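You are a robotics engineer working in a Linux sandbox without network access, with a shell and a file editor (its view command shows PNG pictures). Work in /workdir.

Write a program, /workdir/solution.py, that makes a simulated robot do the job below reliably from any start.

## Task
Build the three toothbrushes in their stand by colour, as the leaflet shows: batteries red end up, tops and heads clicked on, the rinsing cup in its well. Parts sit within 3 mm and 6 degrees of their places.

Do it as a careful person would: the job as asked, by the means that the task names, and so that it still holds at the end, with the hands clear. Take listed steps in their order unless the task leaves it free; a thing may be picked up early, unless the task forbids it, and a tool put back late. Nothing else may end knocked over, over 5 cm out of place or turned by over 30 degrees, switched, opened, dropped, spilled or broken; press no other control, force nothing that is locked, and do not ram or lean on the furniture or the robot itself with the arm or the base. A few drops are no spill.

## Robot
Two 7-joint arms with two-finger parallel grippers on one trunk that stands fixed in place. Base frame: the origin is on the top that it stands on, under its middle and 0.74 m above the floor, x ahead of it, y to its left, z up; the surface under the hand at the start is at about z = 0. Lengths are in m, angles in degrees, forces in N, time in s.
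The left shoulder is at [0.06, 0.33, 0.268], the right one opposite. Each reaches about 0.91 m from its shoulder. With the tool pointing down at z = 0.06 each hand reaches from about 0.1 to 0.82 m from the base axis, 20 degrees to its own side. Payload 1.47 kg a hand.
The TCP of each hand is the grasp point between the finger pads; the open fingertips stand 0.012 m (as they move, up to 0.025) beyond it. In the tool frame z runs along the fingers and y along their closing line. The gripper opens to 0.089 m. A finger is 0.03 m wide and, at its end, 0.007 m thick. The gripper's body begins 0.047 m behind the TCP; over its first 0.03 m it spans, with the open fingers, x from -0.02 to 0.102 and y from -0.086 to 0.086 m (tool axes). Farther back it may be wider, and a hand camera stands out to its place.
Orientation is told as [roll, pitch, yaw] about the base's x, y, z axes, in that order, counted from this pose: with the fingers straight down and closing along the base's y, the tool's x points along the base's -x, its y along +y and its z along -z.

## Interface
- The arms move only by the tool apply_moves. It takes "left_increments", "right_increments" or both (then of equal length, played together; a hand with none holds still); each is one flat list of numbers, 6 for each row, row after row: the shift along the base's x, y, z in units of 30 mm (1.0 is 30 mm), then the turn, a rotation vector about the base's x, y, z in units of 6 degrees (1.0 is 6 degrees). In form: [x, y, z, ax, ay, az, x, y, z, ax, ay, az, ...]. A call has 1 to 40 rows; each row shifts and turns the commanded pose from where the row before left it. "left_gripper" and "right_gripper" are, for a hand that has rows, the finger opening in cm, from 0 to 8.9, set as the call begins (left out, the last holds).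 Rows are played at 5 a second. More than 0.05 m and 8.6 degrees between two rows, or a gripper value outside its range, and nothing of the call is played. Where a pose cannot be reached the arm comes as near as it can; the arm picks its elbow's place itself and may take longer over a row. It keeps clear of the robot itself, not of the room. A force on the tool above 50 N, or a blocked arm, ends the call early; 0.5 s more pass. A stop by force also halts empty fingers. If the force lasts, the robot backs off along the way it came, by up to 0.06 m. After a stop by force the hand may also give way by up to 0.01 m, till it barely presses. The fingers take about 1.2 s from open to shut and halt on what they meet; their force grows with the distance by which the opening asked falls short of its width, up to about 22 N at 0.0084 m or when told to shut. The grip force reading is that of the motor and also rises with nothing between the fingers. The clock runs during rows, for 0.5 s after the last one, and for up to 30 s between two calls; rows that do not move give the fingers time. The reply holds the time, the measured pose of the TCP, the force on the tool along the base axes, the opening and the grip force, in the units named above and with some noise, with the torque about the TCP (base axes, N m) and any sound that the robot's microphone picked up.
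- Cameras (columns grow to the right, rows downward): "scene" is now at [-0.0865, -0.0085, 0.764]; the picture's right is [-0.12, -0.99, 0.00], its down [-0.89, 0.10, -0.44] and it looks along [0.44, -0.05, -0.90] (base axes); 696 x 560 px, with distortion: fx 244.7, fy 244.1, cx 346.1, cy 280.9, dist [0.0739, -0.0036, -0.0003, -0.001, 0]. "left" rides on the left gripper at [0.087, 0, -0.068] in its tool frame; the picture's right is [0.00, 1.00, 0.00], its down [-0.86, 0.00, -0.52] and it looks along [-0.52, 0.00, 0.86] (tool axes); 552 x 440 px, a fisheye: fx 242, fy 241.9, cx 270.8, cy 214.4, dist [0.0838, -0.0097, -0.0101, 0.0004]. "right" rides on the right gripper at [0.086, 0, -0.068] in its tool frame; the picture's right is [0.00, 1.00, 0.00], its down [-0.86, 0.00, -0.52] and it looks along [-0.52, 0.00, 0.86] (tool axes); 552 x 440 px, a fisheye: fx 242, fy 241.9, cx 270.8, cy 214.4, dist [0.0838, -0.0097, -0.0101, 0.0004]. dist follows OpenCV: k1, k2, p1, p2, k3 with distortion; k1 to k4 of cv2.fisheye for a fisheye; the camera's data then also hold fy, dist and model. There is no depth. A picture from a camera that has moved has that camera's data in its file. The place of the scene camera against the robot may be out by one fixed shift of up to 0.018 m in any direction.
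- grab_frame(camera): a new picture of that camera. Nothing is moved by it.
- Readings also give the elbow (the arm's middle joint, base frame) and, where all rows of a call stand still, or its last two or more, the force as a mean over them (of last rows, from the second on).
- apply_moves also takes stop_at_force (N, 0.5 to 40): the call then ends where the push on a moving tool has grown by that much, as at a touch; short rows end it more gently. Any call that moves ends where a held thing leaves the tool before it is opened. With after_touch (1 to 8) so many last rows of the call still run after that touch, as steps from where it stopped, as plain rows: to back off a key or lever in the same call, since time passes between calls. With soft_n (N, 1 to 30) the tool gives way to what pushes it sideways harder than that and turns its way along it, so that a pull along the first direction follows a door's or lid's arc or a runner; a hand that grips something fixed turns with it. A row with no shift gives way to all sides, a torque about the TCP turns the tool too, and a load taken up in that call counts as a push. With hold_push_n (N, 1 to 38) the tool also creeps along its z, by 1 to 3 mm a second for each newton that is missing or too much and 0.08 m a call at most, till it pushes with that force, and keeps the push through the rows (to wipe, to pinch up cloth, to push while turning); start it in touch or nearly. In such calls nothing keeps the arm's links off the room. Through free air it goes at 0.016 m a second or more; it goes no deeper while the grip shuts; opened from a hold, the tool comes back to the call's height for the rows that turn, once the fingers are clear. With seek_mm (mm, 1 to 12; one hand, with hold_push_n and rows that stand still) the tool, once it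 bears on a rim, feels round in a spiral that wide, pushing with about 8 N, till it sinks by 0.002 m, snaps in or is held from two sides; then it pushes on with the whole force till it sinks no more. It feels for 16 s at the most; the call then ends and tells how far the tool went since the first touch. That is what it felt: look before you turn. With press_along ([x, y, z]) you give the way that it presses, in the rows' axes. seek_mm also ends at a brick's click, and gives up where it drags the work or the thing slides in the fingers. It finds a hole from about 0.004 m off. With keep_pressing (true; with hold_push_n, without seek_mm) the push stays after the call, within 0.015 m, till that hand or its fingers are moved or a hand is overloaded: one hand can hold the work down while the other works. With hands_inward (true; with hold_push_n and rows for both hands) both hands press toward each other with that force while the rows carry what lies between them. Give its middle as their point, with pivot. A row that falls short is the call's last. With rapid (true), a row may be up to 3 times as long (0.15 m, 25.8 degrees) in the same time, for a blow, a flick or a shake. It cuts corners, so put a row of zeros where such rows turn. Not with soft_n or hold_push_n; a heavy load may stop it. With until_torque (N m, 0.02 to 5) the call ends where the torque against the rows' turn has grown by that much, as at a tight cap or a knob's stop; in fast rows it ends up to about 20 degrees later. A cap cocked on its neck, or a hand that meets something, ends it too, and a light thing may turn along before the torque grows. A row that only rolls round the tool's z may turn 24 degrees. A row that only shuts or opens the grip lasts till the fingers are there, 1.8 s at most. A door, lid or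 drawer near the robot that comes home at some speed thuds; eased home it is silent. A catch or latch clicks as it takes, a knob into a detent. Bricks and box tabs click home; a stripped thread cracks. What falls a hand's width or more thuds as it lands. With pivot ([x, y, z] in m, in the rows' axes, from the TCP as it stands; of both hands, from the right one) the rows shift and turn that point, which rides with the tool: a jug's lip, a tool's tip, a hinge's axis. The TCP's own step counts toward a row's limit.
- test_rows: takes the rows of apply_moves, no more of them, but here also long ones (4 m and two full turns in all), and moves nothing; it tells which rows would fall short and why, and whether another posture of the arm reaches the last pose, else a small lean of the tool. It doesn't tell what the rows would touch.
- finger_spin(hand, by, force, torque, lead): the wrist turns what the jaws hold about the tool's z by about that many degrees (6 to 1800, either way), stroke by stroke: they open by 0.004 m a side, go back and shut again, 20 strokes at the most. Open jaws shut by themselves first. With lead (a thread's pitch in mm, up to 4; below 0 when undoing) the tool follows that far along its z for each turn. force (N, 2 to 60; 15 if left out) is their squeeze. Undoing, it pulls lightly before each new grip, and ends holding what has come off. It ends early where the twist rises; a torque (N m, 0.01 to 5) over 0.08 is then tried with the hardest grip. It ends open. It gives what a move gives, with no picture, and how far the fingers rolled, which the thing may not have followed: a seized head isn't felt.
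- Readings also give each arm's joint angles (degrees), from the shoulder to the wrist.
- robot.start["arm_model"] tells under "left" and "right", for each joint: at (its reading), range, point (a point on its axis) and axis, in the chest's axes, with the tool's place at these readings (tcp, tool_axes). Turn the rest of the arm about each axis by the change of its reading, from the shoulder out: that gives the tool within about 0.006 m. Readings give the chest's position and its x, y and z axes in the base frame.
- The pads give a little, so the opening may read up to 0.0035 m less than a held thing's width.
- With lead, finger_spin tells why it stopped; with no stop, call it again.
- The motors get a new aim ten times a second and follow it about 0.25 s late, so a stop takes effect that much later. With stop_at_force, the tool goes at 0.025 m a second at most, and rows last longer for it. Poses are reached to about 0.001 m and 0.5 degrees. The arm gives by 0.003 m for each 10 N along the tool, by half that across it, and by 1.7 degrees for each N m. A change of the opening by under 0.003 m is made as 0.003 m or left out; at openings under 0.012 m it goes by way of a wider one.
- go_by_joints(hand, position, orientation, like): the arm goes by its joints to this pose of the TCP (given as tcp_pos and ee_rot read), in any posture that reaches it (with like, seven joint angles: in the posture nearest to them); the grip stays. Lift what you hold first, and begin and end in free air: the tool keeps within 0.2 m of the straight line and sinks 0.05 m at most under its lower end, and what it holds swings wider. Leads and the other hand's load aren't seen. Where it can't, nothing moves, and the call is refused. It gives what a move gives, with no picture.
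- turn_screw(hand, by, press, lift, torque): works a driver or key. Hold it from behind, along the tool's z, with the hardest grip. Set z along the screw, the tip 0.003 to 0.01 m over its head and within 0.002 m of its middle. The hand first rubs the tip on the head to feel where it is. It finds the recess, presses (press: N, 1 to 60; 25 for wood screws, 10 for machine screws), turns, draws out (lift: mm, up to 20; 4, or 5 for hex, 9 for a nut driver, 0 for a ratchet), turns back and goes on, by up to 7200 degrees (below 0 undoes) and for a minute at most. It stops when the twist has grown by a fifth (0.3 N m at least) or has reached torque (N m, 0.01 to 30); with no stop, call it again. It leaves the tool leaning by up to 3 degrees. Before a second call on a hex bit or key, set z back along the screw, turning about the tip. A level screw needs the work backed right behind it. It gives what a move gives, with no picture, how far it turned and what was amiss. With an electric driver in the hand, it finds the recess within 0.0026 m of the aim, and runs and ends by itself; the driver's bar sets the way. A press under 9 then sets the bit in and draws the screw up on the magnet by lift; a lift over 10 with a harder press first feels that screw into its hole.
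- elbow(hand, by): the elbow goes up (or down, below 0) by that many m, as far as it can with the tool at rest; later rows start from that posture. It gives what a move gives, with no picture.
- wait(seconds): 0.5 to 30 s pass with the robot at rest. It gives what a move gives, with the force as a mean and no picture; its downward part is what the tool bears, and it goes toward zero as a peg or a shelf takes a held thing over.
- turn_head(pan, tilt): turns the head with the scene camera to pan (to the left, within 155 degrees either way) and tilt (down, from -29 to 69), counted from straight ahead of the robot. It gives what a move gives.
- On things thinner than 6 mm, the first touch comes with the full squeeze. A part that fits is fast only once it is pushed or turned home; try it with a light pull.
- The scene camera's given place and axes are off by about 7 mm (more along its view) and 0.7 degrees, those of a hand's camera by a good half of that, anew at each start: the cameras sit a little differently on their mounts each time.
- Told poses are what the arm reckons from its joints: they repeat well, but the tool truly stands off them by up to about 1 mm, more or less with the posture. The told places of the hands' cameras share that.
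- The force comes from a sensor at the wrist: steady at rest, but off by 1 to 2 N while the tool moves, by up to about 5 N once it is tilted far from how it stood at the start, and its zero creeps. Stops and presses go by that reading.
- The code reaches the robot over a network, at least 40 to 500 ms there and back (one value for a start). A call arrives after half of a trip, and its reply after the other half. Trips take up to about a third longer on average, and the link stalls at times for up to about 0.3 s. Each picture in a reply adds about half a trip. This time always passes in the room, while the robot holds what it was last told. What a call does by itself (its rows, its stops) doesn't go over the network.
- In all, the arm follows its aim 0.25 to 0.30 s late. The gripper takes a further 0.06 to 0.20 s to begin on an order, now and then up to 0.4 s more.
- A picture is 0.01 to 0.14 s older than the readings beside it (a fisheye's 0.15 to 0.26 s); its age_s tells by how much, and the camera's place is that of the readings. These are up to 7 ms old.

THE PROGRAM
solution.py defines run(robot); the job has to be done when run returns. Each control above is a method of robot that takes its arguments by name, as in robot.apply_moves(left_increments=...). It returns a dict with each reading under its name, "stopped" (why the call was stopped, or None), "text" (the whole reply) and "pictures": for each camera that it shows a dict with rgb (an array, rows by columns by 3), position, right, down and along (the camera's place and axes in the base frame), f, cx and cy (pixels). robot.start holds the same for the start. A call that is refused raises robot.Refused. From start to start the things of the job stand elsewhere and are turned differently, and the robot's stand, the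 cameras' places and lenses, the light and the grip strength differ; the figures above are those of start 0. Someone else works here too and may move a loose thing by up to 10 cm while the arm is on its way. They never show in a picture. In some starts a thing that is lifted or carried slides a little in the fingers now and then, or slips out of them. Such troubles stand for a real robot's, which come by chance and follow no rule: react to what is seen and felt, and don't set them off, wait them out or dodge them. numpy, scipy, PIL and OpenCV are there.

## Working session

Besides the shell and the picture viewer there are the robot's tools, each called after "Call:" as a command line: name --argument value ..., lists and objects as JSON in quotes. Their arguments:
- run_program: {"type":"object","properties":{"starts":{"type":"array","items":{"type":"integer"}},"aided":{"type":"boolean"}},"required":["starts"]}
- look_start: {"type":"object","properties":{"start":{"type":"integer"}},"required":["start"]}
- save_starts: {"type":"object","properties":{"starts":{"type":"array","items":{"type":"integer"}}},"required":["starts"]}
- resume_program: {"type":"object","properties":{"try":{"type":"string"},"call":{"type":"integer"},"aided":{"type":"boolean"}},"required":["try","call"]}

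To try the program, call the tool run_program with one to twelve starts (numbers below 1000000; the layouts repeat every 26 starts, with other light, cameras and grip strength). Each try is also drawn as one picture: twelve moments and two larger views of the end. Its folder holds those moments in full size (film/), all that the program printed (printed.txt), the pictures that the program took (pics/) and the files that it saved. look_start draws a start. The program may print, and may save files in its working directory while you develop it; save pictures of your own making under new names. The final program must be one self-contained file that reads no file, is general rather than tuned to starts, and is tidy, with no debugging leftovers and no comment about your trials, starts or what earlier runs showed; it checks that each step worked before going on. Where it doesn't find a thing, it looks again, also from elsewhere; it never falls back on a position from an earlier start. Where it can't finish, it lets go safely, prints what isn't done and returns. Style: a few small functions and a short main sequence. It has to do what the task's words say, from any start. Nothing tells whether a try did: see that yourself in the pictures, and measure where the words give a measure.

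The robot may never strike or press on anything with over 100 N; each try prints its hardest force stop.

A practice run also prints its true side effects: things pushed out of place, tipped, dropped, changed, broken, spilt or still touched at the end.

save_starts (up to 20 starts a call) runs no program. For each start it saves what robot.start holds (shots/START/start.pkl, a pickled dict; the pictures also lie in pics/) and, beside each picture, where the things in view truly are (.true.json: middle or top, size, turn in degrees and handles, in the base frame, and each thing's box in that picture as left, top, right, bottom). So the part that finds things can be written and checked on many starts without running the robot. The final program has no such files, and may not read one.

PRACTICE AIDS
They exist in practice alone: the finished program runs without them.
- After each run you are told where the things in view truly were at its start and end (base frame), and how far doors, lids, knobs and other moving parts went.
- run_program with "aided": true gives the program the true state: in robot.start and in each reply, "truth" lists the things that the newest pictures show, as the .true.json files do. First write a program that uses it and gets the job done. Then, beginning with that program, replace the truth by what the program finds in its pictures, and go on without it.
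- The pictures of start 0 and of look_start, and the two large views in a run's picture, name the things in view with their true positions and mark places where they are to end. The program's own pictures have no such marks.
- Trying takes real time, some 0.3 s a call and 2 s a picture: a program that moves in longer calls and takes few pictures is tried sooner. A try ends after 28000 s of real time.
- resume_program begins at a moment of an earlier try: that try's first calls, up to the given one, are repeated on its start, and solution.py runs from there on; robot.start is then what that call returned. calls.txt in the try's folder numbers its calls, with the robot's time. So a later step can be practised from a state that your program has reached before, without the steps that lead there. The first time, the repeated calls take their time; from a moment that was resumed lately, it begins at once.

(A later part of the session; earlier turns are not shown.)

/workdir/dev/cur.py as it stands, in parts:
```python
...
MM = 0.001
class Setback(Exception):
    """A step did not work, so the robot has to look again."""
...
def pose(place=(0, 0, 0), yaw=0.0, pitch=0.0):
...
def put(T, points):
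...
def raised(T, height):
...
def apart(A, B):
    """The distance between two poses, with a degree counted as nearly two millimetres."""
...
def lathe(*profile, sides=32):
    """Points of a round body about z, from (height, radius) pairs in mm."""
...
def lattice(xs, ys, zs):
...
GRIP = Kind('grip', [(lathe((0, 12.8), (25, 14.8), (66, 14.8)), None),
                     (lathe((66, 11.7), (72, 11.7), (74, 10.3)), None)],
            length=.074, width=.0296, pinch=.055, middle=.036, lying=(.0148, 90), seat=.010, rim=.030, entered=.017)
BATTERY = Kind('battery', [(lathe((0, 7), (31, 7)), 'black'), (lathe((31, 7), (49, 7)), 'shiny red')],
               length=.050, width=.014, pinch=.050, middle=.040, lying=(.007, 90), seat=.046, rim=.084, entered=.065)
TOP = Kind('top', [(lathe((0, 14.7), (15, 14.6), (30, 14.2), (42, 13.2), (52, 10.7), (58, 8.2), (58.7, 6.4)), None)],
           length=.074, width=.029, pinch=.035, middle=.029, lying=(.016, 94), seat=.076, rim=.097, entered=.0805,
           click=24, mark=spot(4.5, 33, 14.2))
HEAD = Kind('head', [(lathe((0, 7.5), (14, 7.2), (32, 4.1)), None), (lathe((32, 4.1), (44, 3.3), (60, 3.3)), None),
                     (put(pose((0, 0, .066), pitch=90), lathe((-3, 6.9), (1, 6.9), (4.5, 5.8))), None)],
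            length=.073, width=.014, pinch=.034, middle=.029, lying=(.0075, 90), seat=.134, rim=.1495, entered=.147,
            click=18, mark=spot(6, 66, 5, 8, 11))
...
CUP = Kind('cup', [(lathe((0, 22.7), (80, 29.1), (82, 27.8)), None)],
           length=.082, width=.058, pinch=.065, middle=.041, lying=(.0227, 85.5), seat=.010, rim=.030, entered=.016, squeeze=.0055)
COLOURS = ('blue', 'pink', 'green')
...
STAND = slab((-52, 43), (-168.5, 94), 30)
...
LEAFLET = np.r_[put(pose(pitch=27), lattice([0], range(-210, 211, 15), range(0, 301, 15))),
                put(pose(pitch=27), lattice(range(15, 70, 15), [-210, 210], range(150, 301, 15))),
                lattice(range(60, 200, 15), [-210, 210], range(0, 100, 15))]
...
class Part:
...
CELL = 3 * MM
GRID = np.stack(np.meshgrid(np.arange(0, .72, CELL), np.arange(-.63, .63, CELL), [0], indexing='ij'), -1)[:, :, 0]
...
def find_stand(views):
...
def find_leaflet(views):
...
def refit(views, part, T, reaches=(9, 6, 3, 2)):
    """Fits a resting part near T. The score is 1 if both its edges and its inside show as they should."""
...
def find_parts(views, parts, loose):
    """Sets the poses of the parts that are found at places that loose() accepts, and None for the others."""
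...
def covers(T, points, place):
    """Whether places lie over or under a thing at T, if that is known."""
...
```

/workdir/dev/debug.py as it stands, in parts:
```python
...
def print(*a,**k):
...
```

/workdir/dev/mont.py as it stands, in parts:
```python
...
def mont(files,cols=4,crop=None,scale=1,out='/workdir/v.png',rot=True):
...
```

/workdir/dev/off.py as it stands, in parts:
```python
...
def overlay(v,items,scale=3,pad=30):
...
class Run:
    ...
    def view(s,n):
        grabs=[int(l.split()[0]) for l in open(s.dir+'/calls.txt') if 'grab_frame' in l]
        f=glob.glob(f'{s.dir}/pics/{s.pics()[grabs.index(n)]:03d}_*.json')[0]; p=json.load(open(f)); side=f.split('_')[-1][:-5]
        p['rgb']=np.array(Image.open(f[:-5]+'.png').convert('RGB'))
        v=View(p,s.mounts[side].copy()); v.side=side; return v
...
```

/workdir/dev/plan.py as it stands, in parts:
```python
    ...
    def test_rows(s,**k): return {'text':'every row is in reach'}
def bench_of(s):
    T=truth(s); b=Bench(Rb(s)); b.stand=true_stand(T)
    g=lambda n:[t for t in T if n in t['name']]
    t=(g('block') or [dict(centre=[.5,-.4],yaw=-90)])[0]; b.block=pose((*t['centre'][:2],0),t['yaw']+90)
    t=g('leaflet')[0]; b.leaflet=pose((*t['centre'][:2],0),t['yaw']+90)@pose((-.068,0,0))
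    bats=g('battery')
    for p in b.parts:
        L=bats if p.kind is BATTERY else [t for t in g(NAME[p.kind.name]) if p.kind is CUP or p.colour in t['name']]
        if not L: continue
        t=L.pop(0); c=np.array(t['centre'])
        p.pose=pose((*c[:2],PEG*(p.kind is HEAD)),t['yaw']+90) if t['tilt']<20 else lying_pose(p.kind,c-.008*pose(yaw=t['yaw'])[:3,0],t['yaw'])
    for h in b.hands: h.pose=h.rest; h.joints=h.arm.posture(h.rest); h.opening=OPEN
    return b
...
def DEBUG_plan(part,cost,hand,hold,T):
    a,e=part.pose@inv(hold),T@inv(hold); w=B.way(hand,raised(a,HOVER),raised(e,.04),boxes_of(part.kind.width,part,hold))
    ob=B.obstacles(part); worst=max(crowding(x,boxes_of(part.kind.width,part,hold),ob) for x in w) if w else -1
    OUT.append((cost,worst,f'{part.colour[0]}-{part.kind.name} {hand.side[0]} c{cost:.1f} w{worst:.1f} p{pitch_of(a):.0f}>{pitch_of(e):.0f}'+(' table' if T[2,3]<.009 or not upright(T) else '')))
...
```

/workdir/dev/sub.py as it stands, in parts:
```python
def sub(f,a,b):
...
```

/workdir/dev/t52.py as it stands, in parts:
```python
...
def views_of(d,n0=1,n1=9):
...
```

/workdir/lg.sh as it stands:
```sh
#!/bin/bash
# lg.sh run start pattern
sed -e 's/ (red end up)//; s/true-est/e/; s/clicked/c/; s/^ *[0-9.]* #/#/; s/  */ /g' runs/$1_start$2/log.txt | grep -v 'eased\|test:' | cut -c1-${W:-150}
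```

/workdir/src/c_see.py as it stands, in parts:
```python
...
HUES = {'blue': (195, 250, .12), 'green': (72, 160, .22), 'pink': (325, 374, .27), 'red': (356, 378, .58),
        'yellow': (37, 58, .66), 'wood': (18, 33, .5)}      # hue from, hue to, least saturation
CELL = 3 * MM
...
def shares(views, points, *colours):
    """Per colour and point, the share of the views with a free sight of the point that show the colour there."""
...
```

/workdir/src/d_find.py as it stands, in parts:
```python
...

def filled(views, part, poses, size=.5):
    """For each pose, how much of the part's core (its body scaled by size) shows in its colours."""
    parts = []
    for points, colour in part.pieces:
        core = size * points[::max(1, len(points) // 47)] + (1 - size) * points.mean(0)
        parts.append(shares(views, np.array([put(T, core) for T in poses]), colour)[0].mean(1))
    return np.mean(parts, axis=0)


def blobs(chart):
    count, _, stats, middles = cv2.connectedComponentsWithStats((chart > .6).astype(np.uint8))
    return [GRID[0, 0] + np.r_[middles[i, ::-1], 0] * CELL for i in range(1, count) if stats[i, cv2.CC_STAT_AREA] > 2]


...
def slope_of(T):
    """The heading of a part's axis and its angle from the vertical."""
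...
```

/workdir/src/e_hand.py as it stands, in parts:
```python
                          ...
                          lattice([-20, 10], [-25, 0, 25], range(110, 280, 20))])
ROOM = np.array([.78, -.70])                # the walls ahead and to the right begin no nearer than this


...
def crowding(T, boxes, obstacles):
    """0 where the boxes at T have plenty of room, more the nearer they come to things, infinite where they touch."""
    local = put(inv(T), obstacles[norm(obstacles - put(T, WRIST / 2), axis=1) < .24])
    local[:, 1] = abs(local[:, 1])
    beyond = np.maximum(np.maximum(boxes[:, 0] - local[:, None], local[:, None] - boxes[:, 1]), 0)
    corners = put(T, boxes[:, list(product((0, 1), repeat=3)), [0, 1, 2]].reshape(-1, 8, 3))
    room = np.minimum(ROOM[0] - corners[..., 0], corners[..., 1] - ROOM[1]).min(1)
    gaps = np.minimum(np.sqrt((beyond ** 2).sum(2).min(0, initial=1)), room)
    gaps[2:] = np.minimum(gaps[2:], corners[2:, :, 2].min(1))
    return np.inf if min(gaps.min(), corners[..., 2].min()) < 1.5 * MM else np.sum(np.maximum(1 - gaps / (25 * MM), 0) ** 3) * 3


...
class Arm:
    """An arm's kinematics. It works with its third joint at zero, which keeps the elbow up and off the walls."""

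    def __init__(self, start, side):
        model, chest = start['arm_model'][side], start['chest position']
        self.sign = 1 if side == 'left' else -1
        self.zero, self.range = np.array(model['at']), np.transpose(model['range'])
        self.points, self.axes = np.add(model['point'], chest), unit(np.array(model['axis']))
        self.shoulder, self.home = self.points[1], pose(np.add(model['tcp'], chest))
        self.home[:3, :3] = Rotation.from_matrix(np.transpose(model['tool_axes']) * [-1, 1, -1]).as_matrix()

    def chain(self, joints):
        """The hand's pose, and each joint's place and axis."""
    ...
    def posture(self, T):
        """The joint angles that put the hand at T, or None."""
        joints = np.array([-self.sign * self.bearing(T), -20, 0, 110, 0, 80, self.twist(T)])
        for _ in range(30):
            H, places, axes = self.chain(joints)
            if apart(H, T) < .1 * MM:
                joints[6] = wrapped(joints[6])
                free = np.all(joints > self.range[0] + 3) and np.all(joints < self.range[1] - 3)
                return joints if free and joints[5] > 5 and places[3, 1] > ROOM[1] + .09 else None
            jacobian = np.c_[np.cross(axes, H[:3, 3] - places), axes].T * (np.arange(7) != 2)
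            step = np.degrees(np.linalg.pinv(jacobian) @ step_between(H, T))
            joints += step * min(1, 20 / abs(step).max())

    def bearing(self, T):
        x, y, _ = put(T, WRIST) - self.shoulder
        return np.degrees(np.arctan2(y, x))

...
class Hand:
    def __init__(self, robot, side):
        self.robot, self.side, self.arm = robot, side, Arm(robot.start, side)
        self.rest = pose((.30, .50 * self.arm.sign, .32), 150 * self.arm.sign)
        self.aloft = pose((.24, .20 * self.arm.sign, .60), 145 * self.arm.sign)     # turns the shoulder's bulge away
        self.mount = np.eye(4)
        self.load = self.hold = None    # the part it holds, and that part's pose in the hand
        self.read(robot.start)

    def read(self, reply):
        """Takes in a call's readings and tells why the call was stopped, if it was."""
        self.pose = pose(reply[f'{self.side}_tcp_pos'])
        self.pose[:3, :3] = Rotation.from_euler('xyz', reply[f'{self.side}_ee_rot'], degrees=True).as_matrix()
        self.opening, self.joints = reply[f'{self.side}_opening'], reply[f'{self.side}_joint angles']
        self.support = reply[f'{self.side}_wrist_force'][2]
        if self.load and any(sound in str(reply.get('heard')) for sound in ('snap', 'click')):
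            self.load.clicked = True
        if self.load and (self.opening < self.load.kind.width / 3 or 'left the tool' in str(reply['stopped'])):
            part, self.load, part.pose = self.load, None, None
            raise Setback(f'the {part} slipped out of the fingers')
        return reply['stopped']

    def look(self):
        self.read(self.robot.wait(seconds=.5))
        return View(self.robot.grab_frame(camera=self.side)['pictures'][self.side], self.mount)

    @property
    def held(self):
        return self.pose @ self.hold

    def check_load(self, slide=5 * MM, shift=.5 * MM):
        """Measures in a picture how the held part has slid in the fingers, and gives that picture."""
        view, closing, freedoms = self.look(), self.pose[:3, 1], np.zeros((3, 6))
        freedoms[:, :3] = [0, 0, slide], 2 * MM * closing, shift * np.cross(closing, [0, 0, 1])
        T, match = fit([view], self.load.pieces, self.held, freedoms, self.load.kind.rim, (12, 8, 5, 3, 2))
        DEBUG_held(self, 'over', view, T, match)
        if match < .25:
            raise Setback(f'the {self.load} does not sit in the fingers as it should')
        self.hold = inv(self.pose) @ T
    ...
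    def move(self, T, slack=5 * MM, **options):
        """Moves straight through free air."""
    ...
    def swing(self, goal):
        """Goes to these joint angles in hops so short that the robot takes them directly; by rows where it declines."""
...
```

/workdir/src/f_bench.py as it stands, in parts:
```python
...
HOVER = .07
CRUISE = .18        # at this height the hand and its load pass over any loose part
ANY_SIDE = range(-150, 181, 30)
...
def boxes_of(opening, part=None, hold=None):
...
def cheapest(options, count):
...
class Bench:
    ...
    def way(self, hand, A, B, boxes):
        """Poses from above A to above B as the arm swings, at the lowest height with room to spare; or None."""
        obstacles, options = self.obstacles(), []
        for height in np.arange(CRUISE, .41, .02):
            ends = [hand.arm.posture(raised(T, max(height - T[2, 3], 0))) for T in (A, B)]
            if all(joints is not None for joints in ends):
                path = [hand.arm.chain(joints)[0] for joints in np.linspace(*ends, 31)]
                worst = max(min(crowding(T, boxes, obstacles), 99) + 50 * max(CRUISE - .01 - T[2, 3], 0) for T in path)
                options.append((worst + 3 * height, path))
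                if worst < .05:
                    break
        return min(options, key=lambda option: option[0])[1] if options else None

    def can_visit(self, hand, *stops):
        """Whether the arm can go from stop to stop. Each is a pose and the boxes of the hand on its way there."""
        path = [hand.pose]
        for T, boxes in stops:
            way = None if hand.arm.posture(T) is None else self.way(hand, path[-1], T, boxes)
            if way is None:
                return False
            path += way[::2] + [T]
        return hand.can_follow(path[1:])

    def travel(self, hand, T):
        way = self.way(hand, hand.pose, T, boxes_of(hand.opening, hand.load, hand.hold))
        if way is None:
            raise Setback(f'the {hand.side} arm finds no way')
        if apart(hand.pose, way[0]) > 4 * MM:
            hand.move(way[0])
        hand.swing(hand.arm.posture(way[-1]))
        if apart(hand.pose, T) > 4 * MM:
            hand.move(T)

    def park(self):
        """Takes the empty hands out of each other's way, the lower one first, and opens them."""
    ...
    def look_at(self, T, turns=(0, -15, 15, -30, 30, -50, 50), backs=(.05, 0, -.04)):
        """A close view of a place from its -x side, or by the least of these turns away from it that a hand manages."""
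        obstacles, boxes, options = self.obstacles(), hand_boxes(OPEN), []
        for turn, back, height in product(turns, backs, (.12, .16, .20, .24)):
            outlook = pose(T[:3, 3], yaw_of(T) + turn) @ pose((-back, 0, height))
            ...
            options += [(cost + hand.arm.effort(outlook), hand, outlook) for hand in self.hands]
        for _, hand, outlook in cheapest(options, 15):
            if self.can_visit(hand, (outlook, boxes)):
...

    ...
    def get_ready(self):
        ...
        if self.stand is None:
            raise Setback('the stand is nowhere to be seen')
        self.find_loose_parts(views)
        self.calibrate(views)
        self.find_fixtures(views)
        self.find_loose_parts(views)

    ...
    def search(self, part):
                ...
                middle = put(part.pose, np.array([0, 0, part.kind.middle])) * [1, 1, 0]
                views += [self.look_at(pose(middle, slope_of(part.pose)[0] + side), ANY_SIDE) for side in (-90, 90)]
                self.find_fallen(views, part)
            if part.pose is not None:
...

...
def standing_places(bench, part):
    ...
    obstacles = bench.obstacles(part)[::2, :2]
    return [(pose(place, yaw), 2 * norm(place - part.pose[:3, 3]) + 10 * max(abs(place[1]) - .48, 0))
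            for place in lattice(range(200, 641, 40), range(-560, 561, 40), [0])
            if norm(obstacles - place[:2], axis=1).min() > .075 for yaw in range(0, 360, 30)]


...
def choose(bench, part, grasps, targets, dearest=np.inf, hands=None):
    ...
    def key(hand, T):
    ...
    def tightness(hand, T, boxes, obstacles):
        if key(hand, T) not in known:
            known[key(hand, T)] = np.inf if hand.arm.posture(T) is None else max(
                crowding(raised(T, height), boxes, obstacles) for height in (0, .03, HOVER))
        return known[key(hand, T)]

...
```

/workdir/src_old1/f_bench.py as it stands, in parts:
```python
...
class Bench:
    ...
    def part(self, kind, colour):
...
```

View /workdir/v.png

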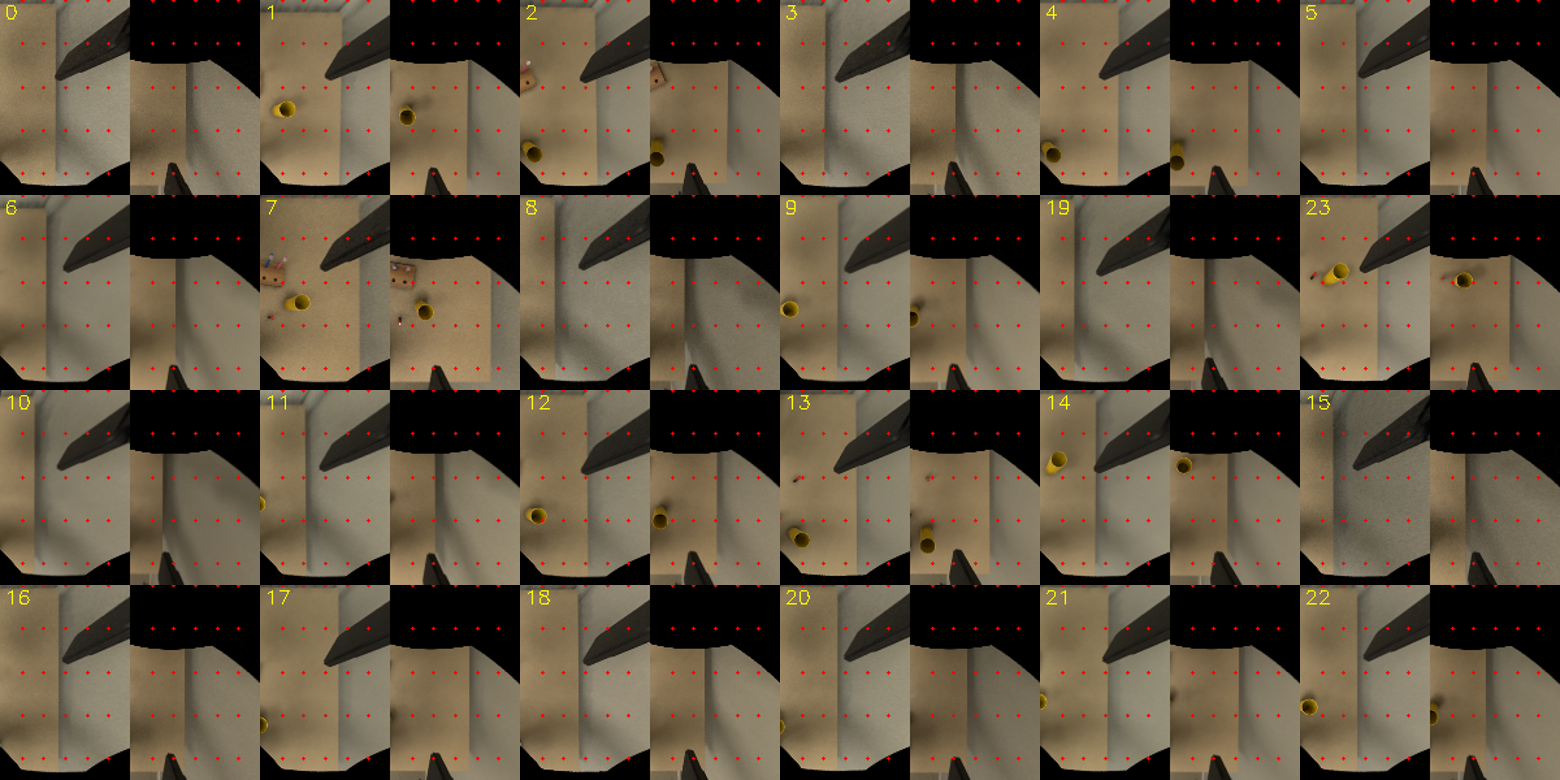

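```bash
cd /workdir; cp -r src src_old7; cd dev; python3 - <<'E'
from sub import sub
sub('c_see.py',"""'yellow': (37, 58, .66), 'wood': (18, 33, .5)}      # hue from, hue to, least saturation""",
"""'yellow': (37, 58, .66), 'wood': (18, 33, .5), 'table': (18, 58, .3)}       # hue from, hue to, least saturation""")
sub('d_find.py',"""def filled(views""","""def find_right_edge(views):
    \"\"\"The y at which the table's colour ends on the robot's right.\"\"\"
    points = lattice(range(-400, -1000, -5), range(150, 560, 20), [0])[:, [1, 0, 2]].reshape(120, -1, 3)
    table, = shares(views, points, 'table')
    return points[np.argmax(np.median(table, axis=1) < .5), 0, 1]


def filled(views""")
E
cd ..; cat dev/sub.py; cat > dev/t53.py <<'E'
from t52 import *
for d in sorted(glob.glob('runs/04[45]_start*')+glob.glob('runs/04[0-3]_start*')):
    V=views_of(d); s=int(d.split('start')[1])%26
    if len(V)<8: continue
    points = lattice(range(-400, -1000, -5), range(150, 560, 20), [0])[:, [1, 0, 2]].reshape(120, -1, 3)
    t=np.median(shares(V,points,'table')[0],axis=1); e=find_right_edge(V); i=int(round((-.4-e)/.005))
    print(s,d[-9:],round(e,3),'min inside %.2f'%t[:max(i-3,1)].min(),'max outside %.2f'%t[i+3:].max())
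E
python3 dev/t53.py | sort -n
```

```text
def sub(f,a,b):
    f='/workdir/src/'+f
    s=open(f).read(); assert s.count(a)==1,(f,a,s.count(a)); open(f,'w').write(s.replace(a,b))
0 start2002 -0.66 min inside 1.00 max outside 0.01
1 start2003 -0.765 min inside 1.00 max outside 0.00
2 start2004 -0.76 min inside 0.89 max outside 0.00
3 start2005 -0.61 min inside 1.00 max outside 0.11
4 start2006 -0.765 min inside 1.00 max outside 0.00
5 start2007 -0.665 min inside 1.00 max outside 0.00
6 start2008 -0.615 min inside 1.00 max outside 0.00
7 start2009 -0.865 min inside 1.00 max outside 0.00
8 _start138 -0.565 min inside 1.00 max outside 0.29
8 _start164 -0.57 min inside 1.00 max outside 0.01
8 start2010 -0.565 min inside 1.00 max outside 0.00
9 start2011 -0.665 min inside 1.00 max outside 0.00
10 start2012 -0.56 min inside 0.99 max outside 0.04
11 start2013 -0.615 min inside 1.00 max outside 0.00
12 start1000 -0.71 min inside 1.00 max outside 0.00
12 start2014 -0.71 min inside 1.00 max outside 0.00
13 start1001 -0.76 min inside 1.00 max outside 0.00
13 start1001 -0.76 min inside 1.00 max outside 0.00
13 start2015 -0.765 min inside 1.00 max outside 0.00
14 start1002 -0.665 min inside 1.00 max outside 0.00
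14 start2016 -0.665 min inside 1.00 max outside 0.00
15 start1003 -0.57 min inside 1.00 max outside 0.00
15 start1003 -0.57 min inside 1.00 max outside 0.00
15 start2017 -0.555 min inside 1.00 max outside 0.16
16 start1004 -0.655 min inside 1.00 max outside 0.00
16 start2018 -0.665 min inside 1.00 max outside 0.00
17 start1005 -0.76 min inside 1.00 max outside 0.00
17 start2019 -0.765 min inside 1.00 max outside 0.00
18 start1006 -0.665 min inside 1.00 max outside 0.00
18 start2020 -0.66 min inside 1.00 max outside 0.15
19 _start149 -0.565 min inside 1.00 max outside 0.07
19 start1007 -0.565 min inside 1.00 max outside 0.17
19 start1007 -0.565 min inside 1.00 max outside 0.17
19 start2021 -0.56 min inside 1.00 max outside 0.36
20 start2022 -0.665 min inside 1.00 max outside 0.00
21 start2023 -0.72 min inside 1.00 max outside 0.00
22 _start126 -0.655 min inside 1.00 max outside 0.00
22 start2024 -0.665 min inside 1.00 max outside 0.00
23 _start127 -0.77 min inside 1.00 max outside 0.05
23 _start153 -0.765 min inside 1.00 max outside 0.00
23 _start179 -0.765 min inside 1.00 max outside 0.00
23 start2025 -0.77 min inside 1.00 max outside 0.06
24 _start128 -0.665 min inside 1.00 max outside 0.00
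25 _start129 -0.66 min inside 1.00 max outside 0.00
```

```bash
cd /workdir; grep go_by runs/044_start2010/calls.txt | head -3 | cut -c1-400; cat runs/051_start2017/printed.txt | head -30; cat dev/x_elbow.py
```

```text
3 7.3 s go_by_joints
4 9.0 s go_by_joints
5 11.3 s go_by_joints
t: 1933.5
left_tcp_pos: [0.3003, 0.5, 0.3202]
left_ee_rot: [-0.1, 0.1, 150.0]
left_wrist_force: [0.5, 0.5, -0.8]
left_torque: [-0.07, 0.09, 0.02]
left_opening: 0.0876
left_gripper_force: 0.0
left_joint angles: [-35.3, -36.4, 0.0, 134.0, 0.1, 82.3, -65.4]
left_elbow: [-0.0472, 0.254, 0.5349]
right_tcp_pos: [0.1612, -0.2035, 0.2018]
right_ee_rot: [-0.6, 0.6, 112.4]
right_wrist_force: [0.2, 0.3, 0.6]
right_torque: [-0.02, 0.04, 0.0]
right_opening: 0.088
right_gripper_force: 0.0
right_joint angles: [46.6, -72.7, 4.5, 168.3, 3.6, 84.0, 115.2]
right_elbow: [-0.1249, -0.519, 0.4049]
the right forearm leant on something, up to 132 N
chest position: [0.0001, -0.0002, 0.2681]
chest axes: [[1.0, -0.0001, 0.0], [0.0001, 1.0, 0.0], [0.0, 0.0, 1.0]]
head pan, tilt: [16.4, 62.2]
hardest press of base, trunk or arm so far: 132 N
stops so far: 1
stopped (right hand): the arm was blocked (forearm on something outside); the commanded pose is now the measured one

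import pickle
def run(robot):
    b=Bench(robot); D=[]
    for h in b.hands: h.unwind(); b.park(h)
    h=b.hands[0]
    def rec(tag): D.append((tag,h.pose.copy(),np.array(h.joints),np.array(h.elbow)))
    def go(T,chunk=2):
        path=h.across(h.pose,T,h.joints[6]+180)
        for i in range(0,len(path),chunk):
            h.play(path[i:i+chunk]); rec('step')
    h.unwind(); rec('start')
    for x,y,yaw in [(.36,.30,40),(.36,.30,280),(.30,.06,60),(.30,.50,150),(.21,-.14,190),(.30,.50,150),(.55,.0,0),(.30,.50,150)]:
        go(pose((x,y,.30),yaw)); rec('end')
        h.play([],still=5); rec('still')
    for by in (.02,.02,.05,.2,.2):
        r=h.read(robot.elbow(hand='left',by=by)); rec('elbow'); print(by,r['text'][-300:],h.elbow,h.joints)
    pickle.dump((D,robot.start['arm_model']),open('el.pkl','wb'))
```

```bash
cd /workdir/dev; python3 - <<'E'
from sub import sub
sub('d_find.py',"""    points = lattice(range(-400, -1000, -5), range(150, 560, 20), [0])[:, [1, 0, 2]].reshape(120, -1, 3)
    table, = shares(views, points, 'table')
    return points[np.argmax(np.median(table, axis=1) < .5), 0, 1]
""","""    ys = np.arange(-530, -1000, -5)
    table, = shares(views, lattice(range(150, 560, 20), ys, [0]).reshape(-1, len(ys), 3), 'table')
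    return ys[np.argmax(np.median(table, axis=0) < .5)] * MM
""")
sub('d_find.py',"""    count, _, stats, middles = cv2.connectedComponentsWithStats((chart > .6).astype(np.uint8))
    return [GRID[0, 0] + np.r_[middles[i, ::-1], 0] * CELL for i in range(1, count) if stats[i, cv2.CC_STAT_AREA] > 2]
""","""    \"\"\"The middle of each patch in a map; also places round it if the patch may be two parts that touch.\"\"\"
    count, labels = cv2.connectedComponents((chart > .6).astype(np.uint8))
    for cells in (GRID[labels == label] for label in range(1, count)):
        if len(cells) > 2:
            yield cells.mean(0)
        if len(cells) > 1.3 * GRIP.length * GRIP.width / CELL ** 2:
            variances, axes = np.linalg.eigh(np.cov(cells.T))
            spreads = (axes[:, 1:] * np.sqrt(variances[1:])).T
            yield from cells.mean(0) + .9 * np.r_[spreads, -spreads]
""")
sub('e_hand.py',"""ROOM = np.array([.78, -.70])                # the walls ahead and to the right begin no nearer than this
""","""HAND = lathe((-25, 50), (80, 112), (205, 130), (290, 130), sides=12)       # holds the hand and the wrist, however turned
FAR_EDGE, RIGHT_EDGE = .78, -.55        # the table reaches at least so far; walls stand a little beyond these two edges
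""")
sub('e_hand.py',"""    room = np.minimum(ROOM[0] - corners[..., 0], corners[..., 1] - ROOM[1]).min(1)
    gaps = np.minimum(np.sqrt((beyond ** 2).sum(2).min(0, initial=1)), room)
""","""    gaps = np.sqrt((beyond ** 2).sum(2).min(0, initial=1))
""")
sub('e_hand.py','''"""An arm's kinematics. It works with its third joint at zero, which keeps the elbow up and off the walls."""''',
'''"""An arm's kinematics. It works with its third joint at zero, which keeps the elbow up."""''')
sub('e_hand.py',"""        self.sign = 1 if side == 'left' else -1
""","""        self.sign, self.right_edge = 1 if side == 'left' else -1, RIGHT_EDGE
""")
sub('e_hand.py',"""return joints if free and joints[5] > 5 and places[3, 1] > ROOM[1] + .09 else None""","""return joints if free and joints[5] > 5 else None""")
sub('e_hand.py',"""    def bearing(self, T):""","""    def near_wall(self, joints):
        \"\"\"Whether the hand or the elbow's housing sticks out past an edge of the table that has a wall behind it.\"\"\"
        T, places, axes = self.chain(joints)
        x, y, _ = put(T, HAND).T
        elbow = places[3, 1] - .07 * abs(axes[3, 1]) - .06
        return x.max() > FAR_EDGE + .01 or min(y.min(), elbow) < self.right_edge - .02

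    def reaches(self, T):
        joints = self.posture(T)
        return joints is not None and not self.near_wall(joints)

    def bearing(self, T):""")
sub('e_hand.py',"""        self.rest = pose((.30, .50 * self.arm.sign, .32), 150 * self.arm.sign)
""","")
sub('e_hand.py',"""    def read(self, reply):""","""    @property
    def rest(self):
        return pose((.30, max(.50 * self.arm.sign, self.arm.right_edge + .12), .32), 150 * self.arm.sign)

    def read(self, reply):""")
sub('f_bench.py','''        """Poses from above A to above B as the arm swings, at the lowest height with room to spare; or None."""''',
'''        """Joint angles for a swing from above A to above B, at the lowest height with room to spare; or None."""''')
sub('f_bench.py',"""                path = [hand.arm.chain(joints)[0] for joints in np.linspace(*ends, 31)]
                worst = max(min(crowding(T, boxes, obstacles), 99) + 50 * max(CRUISE - .01 - T[2, 3], 0) for T in path)
                options.append((worst + 3 * height, path))
""","""                swing = np.linspace(*ends, 31)
                path = [hand.arm.chain(joints)[0] for joints in swing]
                worst = max(min(crowding(T, boxes, obstacles), 99) + 50 * max(CRUISE - .01 - T[2, 3], 0) for T in path)
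                worst += 200 * any(map(hand.arm.near_wall, swing[::3]))
                options.append((worst + 3 * height, swing))
""")
sub('f_bench.py',"""            way = None if hand.arm.posture(T) is None else self.way(hand, path[-1], T, boxes)
            if way is None:
                return False
            path += way[::2] + [T]
""","""            swing = self.way(hand, path[-1], T, boxes) if hand.arm.reaches(T) else None
            if swing is None or any(map(hand.arm.near_wall, swing[3::3])):
                return False
            path += [hand.arm.chain(joints)[0] for joints in swing[::2]] + [T]
""")
sub('f_bench.py',"""        way = self.way(hand, hand.pose, T, boxes_of(hand.opening, hand.load, hand.hold))
        if way is None:
            raise Setback(f'the {hand.side} arm finds no way')
        if apart(hand.pose, way[0]) > 4 * MM:
            hand.move(way[0])
        hand.swing(hand.arm.posture(way[-1]))
""","""        swing = self.way(hand, hand.pose, T, boxes_of(hand.opening, hand.load, hand.hold))
        if swing is None:
            raise Setback(f'the {hand.side} arm finds no way')
        above = hand.arm.chain(swing[0])[0]
        if apart(hand.pose, above) > 4 * MM:
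            hand.move(above)
        hand.swing(swing[-1])
""")
sub('f_bench.py',"cheapest(options, 15):","cheapest(options, 60):")
sub('f_bench.py',"""            raise Setback('the stand is nowhere to be seen')
""","""            raise Setback('the stand is nowhere to be seen')
        for hand in self.hands:
            hand.arm.right_edge = find_right_edge(views)
""")
sub('f_bench.py',"""                views += [self.look_at(pose(middle, slope_of(part.pose)[0] + side), ANY_SIDE) for side in (-90, 90)]
""","""                for side in (-90, 90):
                    with suppress(Setback):
                        views.append(self.look_at(pose(middle, slope_of(part.pose)[0] + side), ANY_SIDE))
                    self.park()
""")
sub('f_bench.py',"""            known[key(hand, T)] = np.inf if hand.arm.posture(T) is None else max(
                crowding(raised(T, height), boxes, obstacles) for height in (0, .03, HOVER))
""","""            known[key(hand, T)] = max(crowding(raised(T, height), boxes, obstacles)
                                      for height in (0, .03, HOVER)) if hand.arm.reaches(T) else np.inf
""")
sub('f_bench.py',"""    return [(pose(place, yaw), 2 * norm(place - part.pose[:3, 3]) + 10 * max(abs(place[1]) - .48, 0))
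            for place in lattice(range(200, 641, 40), range(-560, 561, 40), [0])
""","""    return [(pose(place, yaw), 2 * norm(place - part.pose[:3, 3]))
            for place in lattice(range(200, 641, 40), range(-480, 481, 40), [0])
""")
E
cd ..; python3 - <<'E'
s=open('dev/plan.py').read()
s=s.replace("    for h in b.hands: h.pose=h.rest;","    for h in b.hands: h.arm.right_edge=EDGE[s]\n    for h in b.hands: h.pose=h.rest;")
s=s.replace("def bench_of(s):","EDGE=np.array([66,76,76,61,76,66,61,86,56,66,56,61,71,76,66,56,66,76,66,56,66,71,66,76,66,66])*-.01\ndef bench_of(s):")
s=s.replace("worst=max(crowding(x,boxes_of(part.kind.width,part,hold),ob) for x in w) if w else -1","worst=max(crowding(hand.arm.chain(x)[0],boxes_of(part.kind.width,part,hold),ob) for x in w) if w is not None else -1")
open('dev/plan.py','w').write(s)
E
grep -n ROOM src/*.py dev/debug.py dev/drops.py dev/x_block2.py; (python3 dev/plan.py 8 10 15 19 3 6 11 0 5 9 14 16 18 > /tmp/p1.txt &  python3 dev/plan.py 1 2 4 7 12 13 17 20 21 22 23 24 25 > /tmp/p2.txt; wait); cat /tmp/p1.txt /tmp/p2.txt | cut -c1-260
```

```text
8 17 33s b-head r c7.9 w0.0 p-0>-0 | p-head r c6.0 w0.0 p-0>-0 | g-head l c4.9 w0.0 p-0>-0 | y-cup r c3.5 w0.0 p-20>-20 table | y-cup r c43.6 w0.2 p-0>-0
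10 16 18s p-top l c5.1 w0.0 p-35>59 table | b-head r c10.5 w0.0 p-0>-0
15 18 24s b-head r c7.5 w0.0 p-0>-0
19 18 36s b-head r c8.4 w0.0 p-0>-0 | p-head r c5.0 w0.0 p-0>-0 | g-head l c5.9 w0.0 p-0>-0 | y-cup r c3.9 w0.0 p-20>-20 table
3 17 26s g-top l c5.3 w0.0 p-35>59 table | b-head r c7.5 w0.0 p-0>-0
6 18 24s b-head r c8.6 w0.0 p-0>-0
11 16 19s p-top l c7.1 w0.0 p-35>59 table | b-head r c8.6 w0.0 p-0>-0
0 16 26s b-head l c8.4 w0.0 p-0>-0 | p-head r c4.7 w0.0 p-0>-0
5 16 26s b-top l c4.5 w0.0 p-20>-20 | p-top l c8.9 w0.0 p-35>59 table | b-head r c7.4 w0.0 p-0>-0
9 18 27s p-top l c6.4 w0.0 p50>-44 table | b-head r c7.4 w0.0 p-0>-0
14 17 24s b-head r c7.2 w0.0 p-0>-0
16 16 24s b-head r c7.8 w0.0 p-0>-0
18 17 28s b-head r c7.1 w0.0 p-0>-0
1 17 24s b-head r c7.2 w0.0 p-0>-0
2 16 24s b-head r c7.3 w0.0 p-0>-0
4 16 26s p-top r c4.7 w0.0 p55>-39 table | g-top l c7.2 w0.0 p-35>59 table | b-head r c7.3 w0.0 p-0>-0
7 14 14s b-top l c5.0 w0.0 p-35>59 table | b-head r c7.5 w0.0 p-0>-0
12 16 20s b-head r c7.3 w0.0 p-0>-0
13 16 20s p-top l c5.0 w0.0 p-35>59 table | b-head r c7.3 w0.0 p-0>-0
17 16 20s b-head r c7.8 w0.0 p-0>-0
20 17 24s p-top l c6.7 w0.0 p50>-44 table | b-head r c7.3 w0.0 p-0>-0
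21 15 20s b-head r c8.2 w0.0 p-0>-0
22 17 28s b-head r c7.3 w0.0 p-0>-0
23 17 26s b-top r c16.7 w0.0 p20>20 | b-head r c10.2 w0.0 p-0>-0 | p-head r c5.7 w0.0 p-0>-0
24 17 22s b-top l c4.5 w0.0 p-35>59 table | b-head r c7.7 w0.0 p-0>-0
25 17 26s p-top r c8.4 w0.0 p-35>59 table | b-head l c7.9 w0.0 p-0>-0 | p-head r c5.0 w0.0 p-0>-0 | y-cup r c7.2 w0.0 p-0>-0
```

```bash
cd /workdir; W=170 ./lg.sh 050 2011 | grep -n -E "PRINT|fallen|found|DROP|drop" | head -20; grep grab runs/050_start2011/calls.txt | awk '{print NR":"$1}' | head -40 | tr '\n' ' '
```

```text
4:#88 DROP blue grip 0.0 (530.8 315.6 69.5)
5:#90 PRINT the blue grip slipped out of the fingers; looking again
6:#119 fallen blue grip 0.46 taken True (632.5 316.8 -13.8) (-172.6 53.6) e (-31.0 -69.0 6.8) tilt 90
9:#142 fallen blue grip 0.22 taken False (566.0 250.8 40.2) (72.3 103.3) e (-4.9 -41.1 -16.7) tilt 90
10:#142 found blue grip (632.5 316.8 -13.8) (-172.6 53.6) e (-31.0 -69.0 6.8) tilt 90
11:#142 PRINT no hand can get at the blue grip; looking again
12:#168 fallen blue grip 0.46 taken True (629.0 317.6 -11.8) (-167.7 52.2) e (-28.4 -67.3 4.2) tilt 90
15:#191 fallen blue grip 0.24 taken False (563.4 275.5 54.1) (53.1 130.1) e (-8.3 -54.1 -15.3) tilt 90
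16:#191 found blue grip (629.0 317.6 -11.8) (-167.7 52.2) e (-28.4 -67.3 4.2) tilt 90
17:#191 PRINT no hand can get at the blue grip; looking again
34:#270 fallen blue grip 0.08 taken False (179.2 -119.5 41.0) (-6.3 98.5) e (356.5 367.5 -20.5) tilt 90
37:#305 fallen blue grip 0.26 taken False (584.5 312.4 26.6) (-111.8 77.7) e (0.9 -34.9 -19.5) tilt 90
40:#314 PRINT the blue grip is nowhere to be seen; looking again
41:#340 fallen blue grip 0.48 taken True (630.2 313.2 -8.3) (-172.3 55.0) e (-28.2 -65.2 2.0) tilt 90
44:#363 fallen blue grip 0.18 taken False (565.7 283.8 60.7) (35.7 137.2) e (-14.1 -54.5 -18.5) tilt 90
45:#363 found blue grip (630.2 313.2 -8.3) (-172.3 55.0) e (-28.2 -65.2 2.0) tilt 90
48:#370 PRINT the blue grip is not where it was; looking again
49:#400 fallen blue grip 0.50 taken True (639.2 299.8 -8.8) (165.8 63.0) e (-35.3 -63.9 7.0) tilt 90
52:#423 fallen blue grip 0.20 taken False (593.2 319.1 10.1) (-107.2 44.6) e (-13.5 -50.3 -21.5) tilt 90
53:#423 found blue grip (639.2 299.8 -8.8) (165.8 63.0) e (-35.3 -63.9 7.0) tilt 90
1:9 2:12 3:15 4:18 5:22 6:25 7:28 8:31 9:37 10:42 11:48 12:53 13:60 14:65 15:71 16:76 17:84 18:96 19:99 20:102 21:105 22:109 23:112 24:115 25:118 26:125 27:133 28:140 29:145 30:148 31:151 32:154 33:158 34:161 35:164 36:167 37:174 38:182 39:189 40:197 
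```

```bash
cd /workdir; cat > dev/t54.py <<'E'
from t52 import *
d='runs/050_start2011'
R=Run('050_start2011'); G=[int(l.split()[0]) for l in open(d+'/calls.txt') if 'grab_frame' in l]
for lo in (17,28):
    V=[R.view(n) for n in G[lo:lo+8]]
    parts=[Part(k,c) for k in (GRIP,BATTERY,TOP,HEAD) for c in COLOURS]+[Part(CUP,'yellow')]
    stand=find_stand(V); leaf=find_leaflet(V)
    t=time.time(); find_parts(V,parts,lambda p:not(covers(stand,STAND,p) or covers(leaf,LEAFLET,p))); print(time.time()-t)
    for p in parts:
        if p.colour=='blue' or p.pose is None: print(p,None if p.pose is None else (put(p.pose,np.array([0,0,.037]))*1e3,slope_of(p.pose),refit(V,p,p.pose,(2,))[1]))
    print([ (t['name'],t['centre'],t['yaw'],t['tilt']) for r in R.rec if r['pic']>120 and r['pic']<145 for t in r['truth'] if 'blue' in t['name']][:4])
ims=[overlay(v,[(p.pieces,p.pose) for p in parts if p.colour=='blue' and p.kind in(GRIP,TOP) and p.pose is not None]) for v in V[:4]]
mont(ims,4)
E
python3 dev/t54.py; mkdir -p /tmp/old/src /tmp/old/dev; cp src_old7/*.py /tmp/old/src; sed 's#/workdir/src/#/tmp/old/src/#; s#^sys.path.*#sys.path+=["/workdir","/workdir/dev"]#' dev/off.py > /tmp/old/dev/off.py; sed 's/crowding(hand.arm.chain(x)\[0\]/crowding(x/' dev/plan.py > /tmp/old/dev/plan.py; python3 /tmp/old/dev/plan.py 8 19 10
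```

```text
8.416993856430054
blue grip (array([571.65, 245.  ,  14.8 ]), array([-107.09,   90.  ]), np.float64(0.8214285714285714))
blue battery (red end up) (array([419.39,  -8.53,  37.  ]), array([0., 0.]), np.float64(0.8033898305084746))
blue top (array([607.01, 305.41,  13.42]), array([-27.31,  94.  ]), np.float64(0.6506024096385542))
blue head (array([ 483.03, -238.85,   55.  ]), array([0., 0.]), np.float64(0.6011904761904762))
[('blue brush grip', [0.572, 0.244, 0.015], -17.0, 90), ('blue motor top', [0.607, 0.305, 0.014], -27.0, 94), ('blue brush head', [0.482, -0.241, 0.054], -101.0, 0), ('blue brush grip', [0.572, 0.244, 0.015], -17.0, 90)]
8.038240909576416
blue grip (array([571.6 , 244.98,  14.8 ]), array([-106.89,   90.  ]), np.float64(0.8136200716845878))
blue battery (red end up) (array([419.34,  -8.55,  37.  ]), array([0., 0.]), np.float64(0.7864406779661017))
blue top (array([607.12, 305.42,  13.42]), array([-27.09,  94.  ]), np.float64(0.6686746987951807))
blue head (array([ 482.85, -238.82,   55.  ]), array([0., 0.]), np.float64(0.5941176470588235))
[('blue brush grip', [0.572, 0.244, 0.015], -17.0, 90), ('blue motor top', [0.607, 0.305, 0.014], -27.0, 94), ('blue brush head', [0.482, -0.241, 0.054], -101.0, 0), ('blue brush grip', [0.572, 0.244, 0.015], -17.0, 90)]
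8 17 36s b-head r c7.9 w0.0 p-0>-0 | p-head r c6.0 w0.0 p-0>-0 | g-head l c4.9 w0.0 p-0>-0 | y-cup r c3.5 w0.0 p-20>-20 table | y-cup r c43.6 w0.2 p-0>-0
19 18 33s b-head r c8.4 w0.0 p-0>-0 | p-head r c5.0 w0.0 p-0>-0 | g-head l c5.9 w0.0 p-0>-0 | y-cup r c3.9 w0.0 p-20>-20 table
10 16 16s p-top l c5.1 w0.0 p-35>59 table | b-head r c10.5 w0.0 p-0>-0
```

View /workdir/v.png

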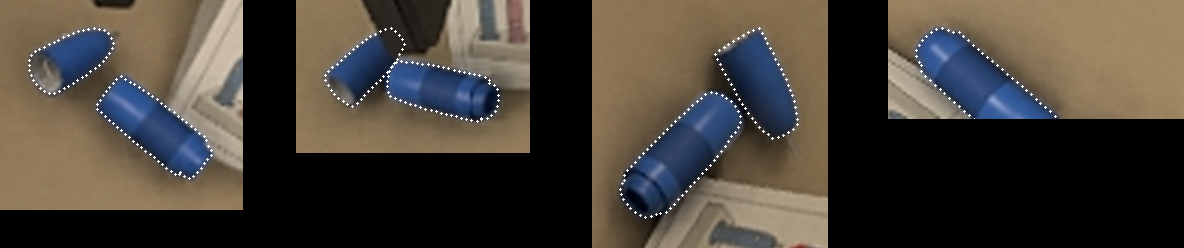

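```bash
cd /workdir; cat dev/drops.py dev/dropkinds.py buildd.sh; ./buildd.sh; python3 -c "import solution"
```

```text
# ---- injected drops (development only)
DROPS={}
_pick=pick_up
def pick_up(bench,hand,part,hold):
    if not DROPS:
        rng=np.random.default_rng(int(abs(hand.robot.start['left_tcp_pos'][0]*1e4+hand.robot.start['right_tcp_pos'][1]*1e5)))
        for k,c in DROPKINDS:
            DROPS[k,c or COLOURS[rng.integers(3)]]=rng.choice([0,.3,.5,.7,.85])
    _pick(bench,hand,part,hold)
    share=DROPS.pop((part.kind.name,part.colour),None); DROPS[0]=0
    if share is not None:
        if share:
            way=bench.way(hand,hand.pose,raised(pose(bench.seat(part)[:3,3],yaw_of(hand.pose)),.15),boxes_of(hand.opening,hand.load,hand.hold))
            if way: hand.move(way[0]); hand.swing(hand.arm.posture(way[int(share*30)]))
        log('DROP',part,share,f1(hand.held[:3,3]))
        hand.robot.apply_moves(**{f'{hand.side}_increments':[0.]*18,f'{hand.side}_gripper':part.kind.width*100+1.0})
        hand.set_opening(0); hand.set_opening(0)
DROPKINDS=[('grip',None),('battery',None),('top',None),('cup','yellow')]
#!/bin/bash
cd /workdir; cat src/*.py dev/debug.py dev/dropkinds.py dev/drops.py > solution.py; python3 -m py_compile solution.py; date
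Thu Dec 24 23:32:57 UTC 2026
```

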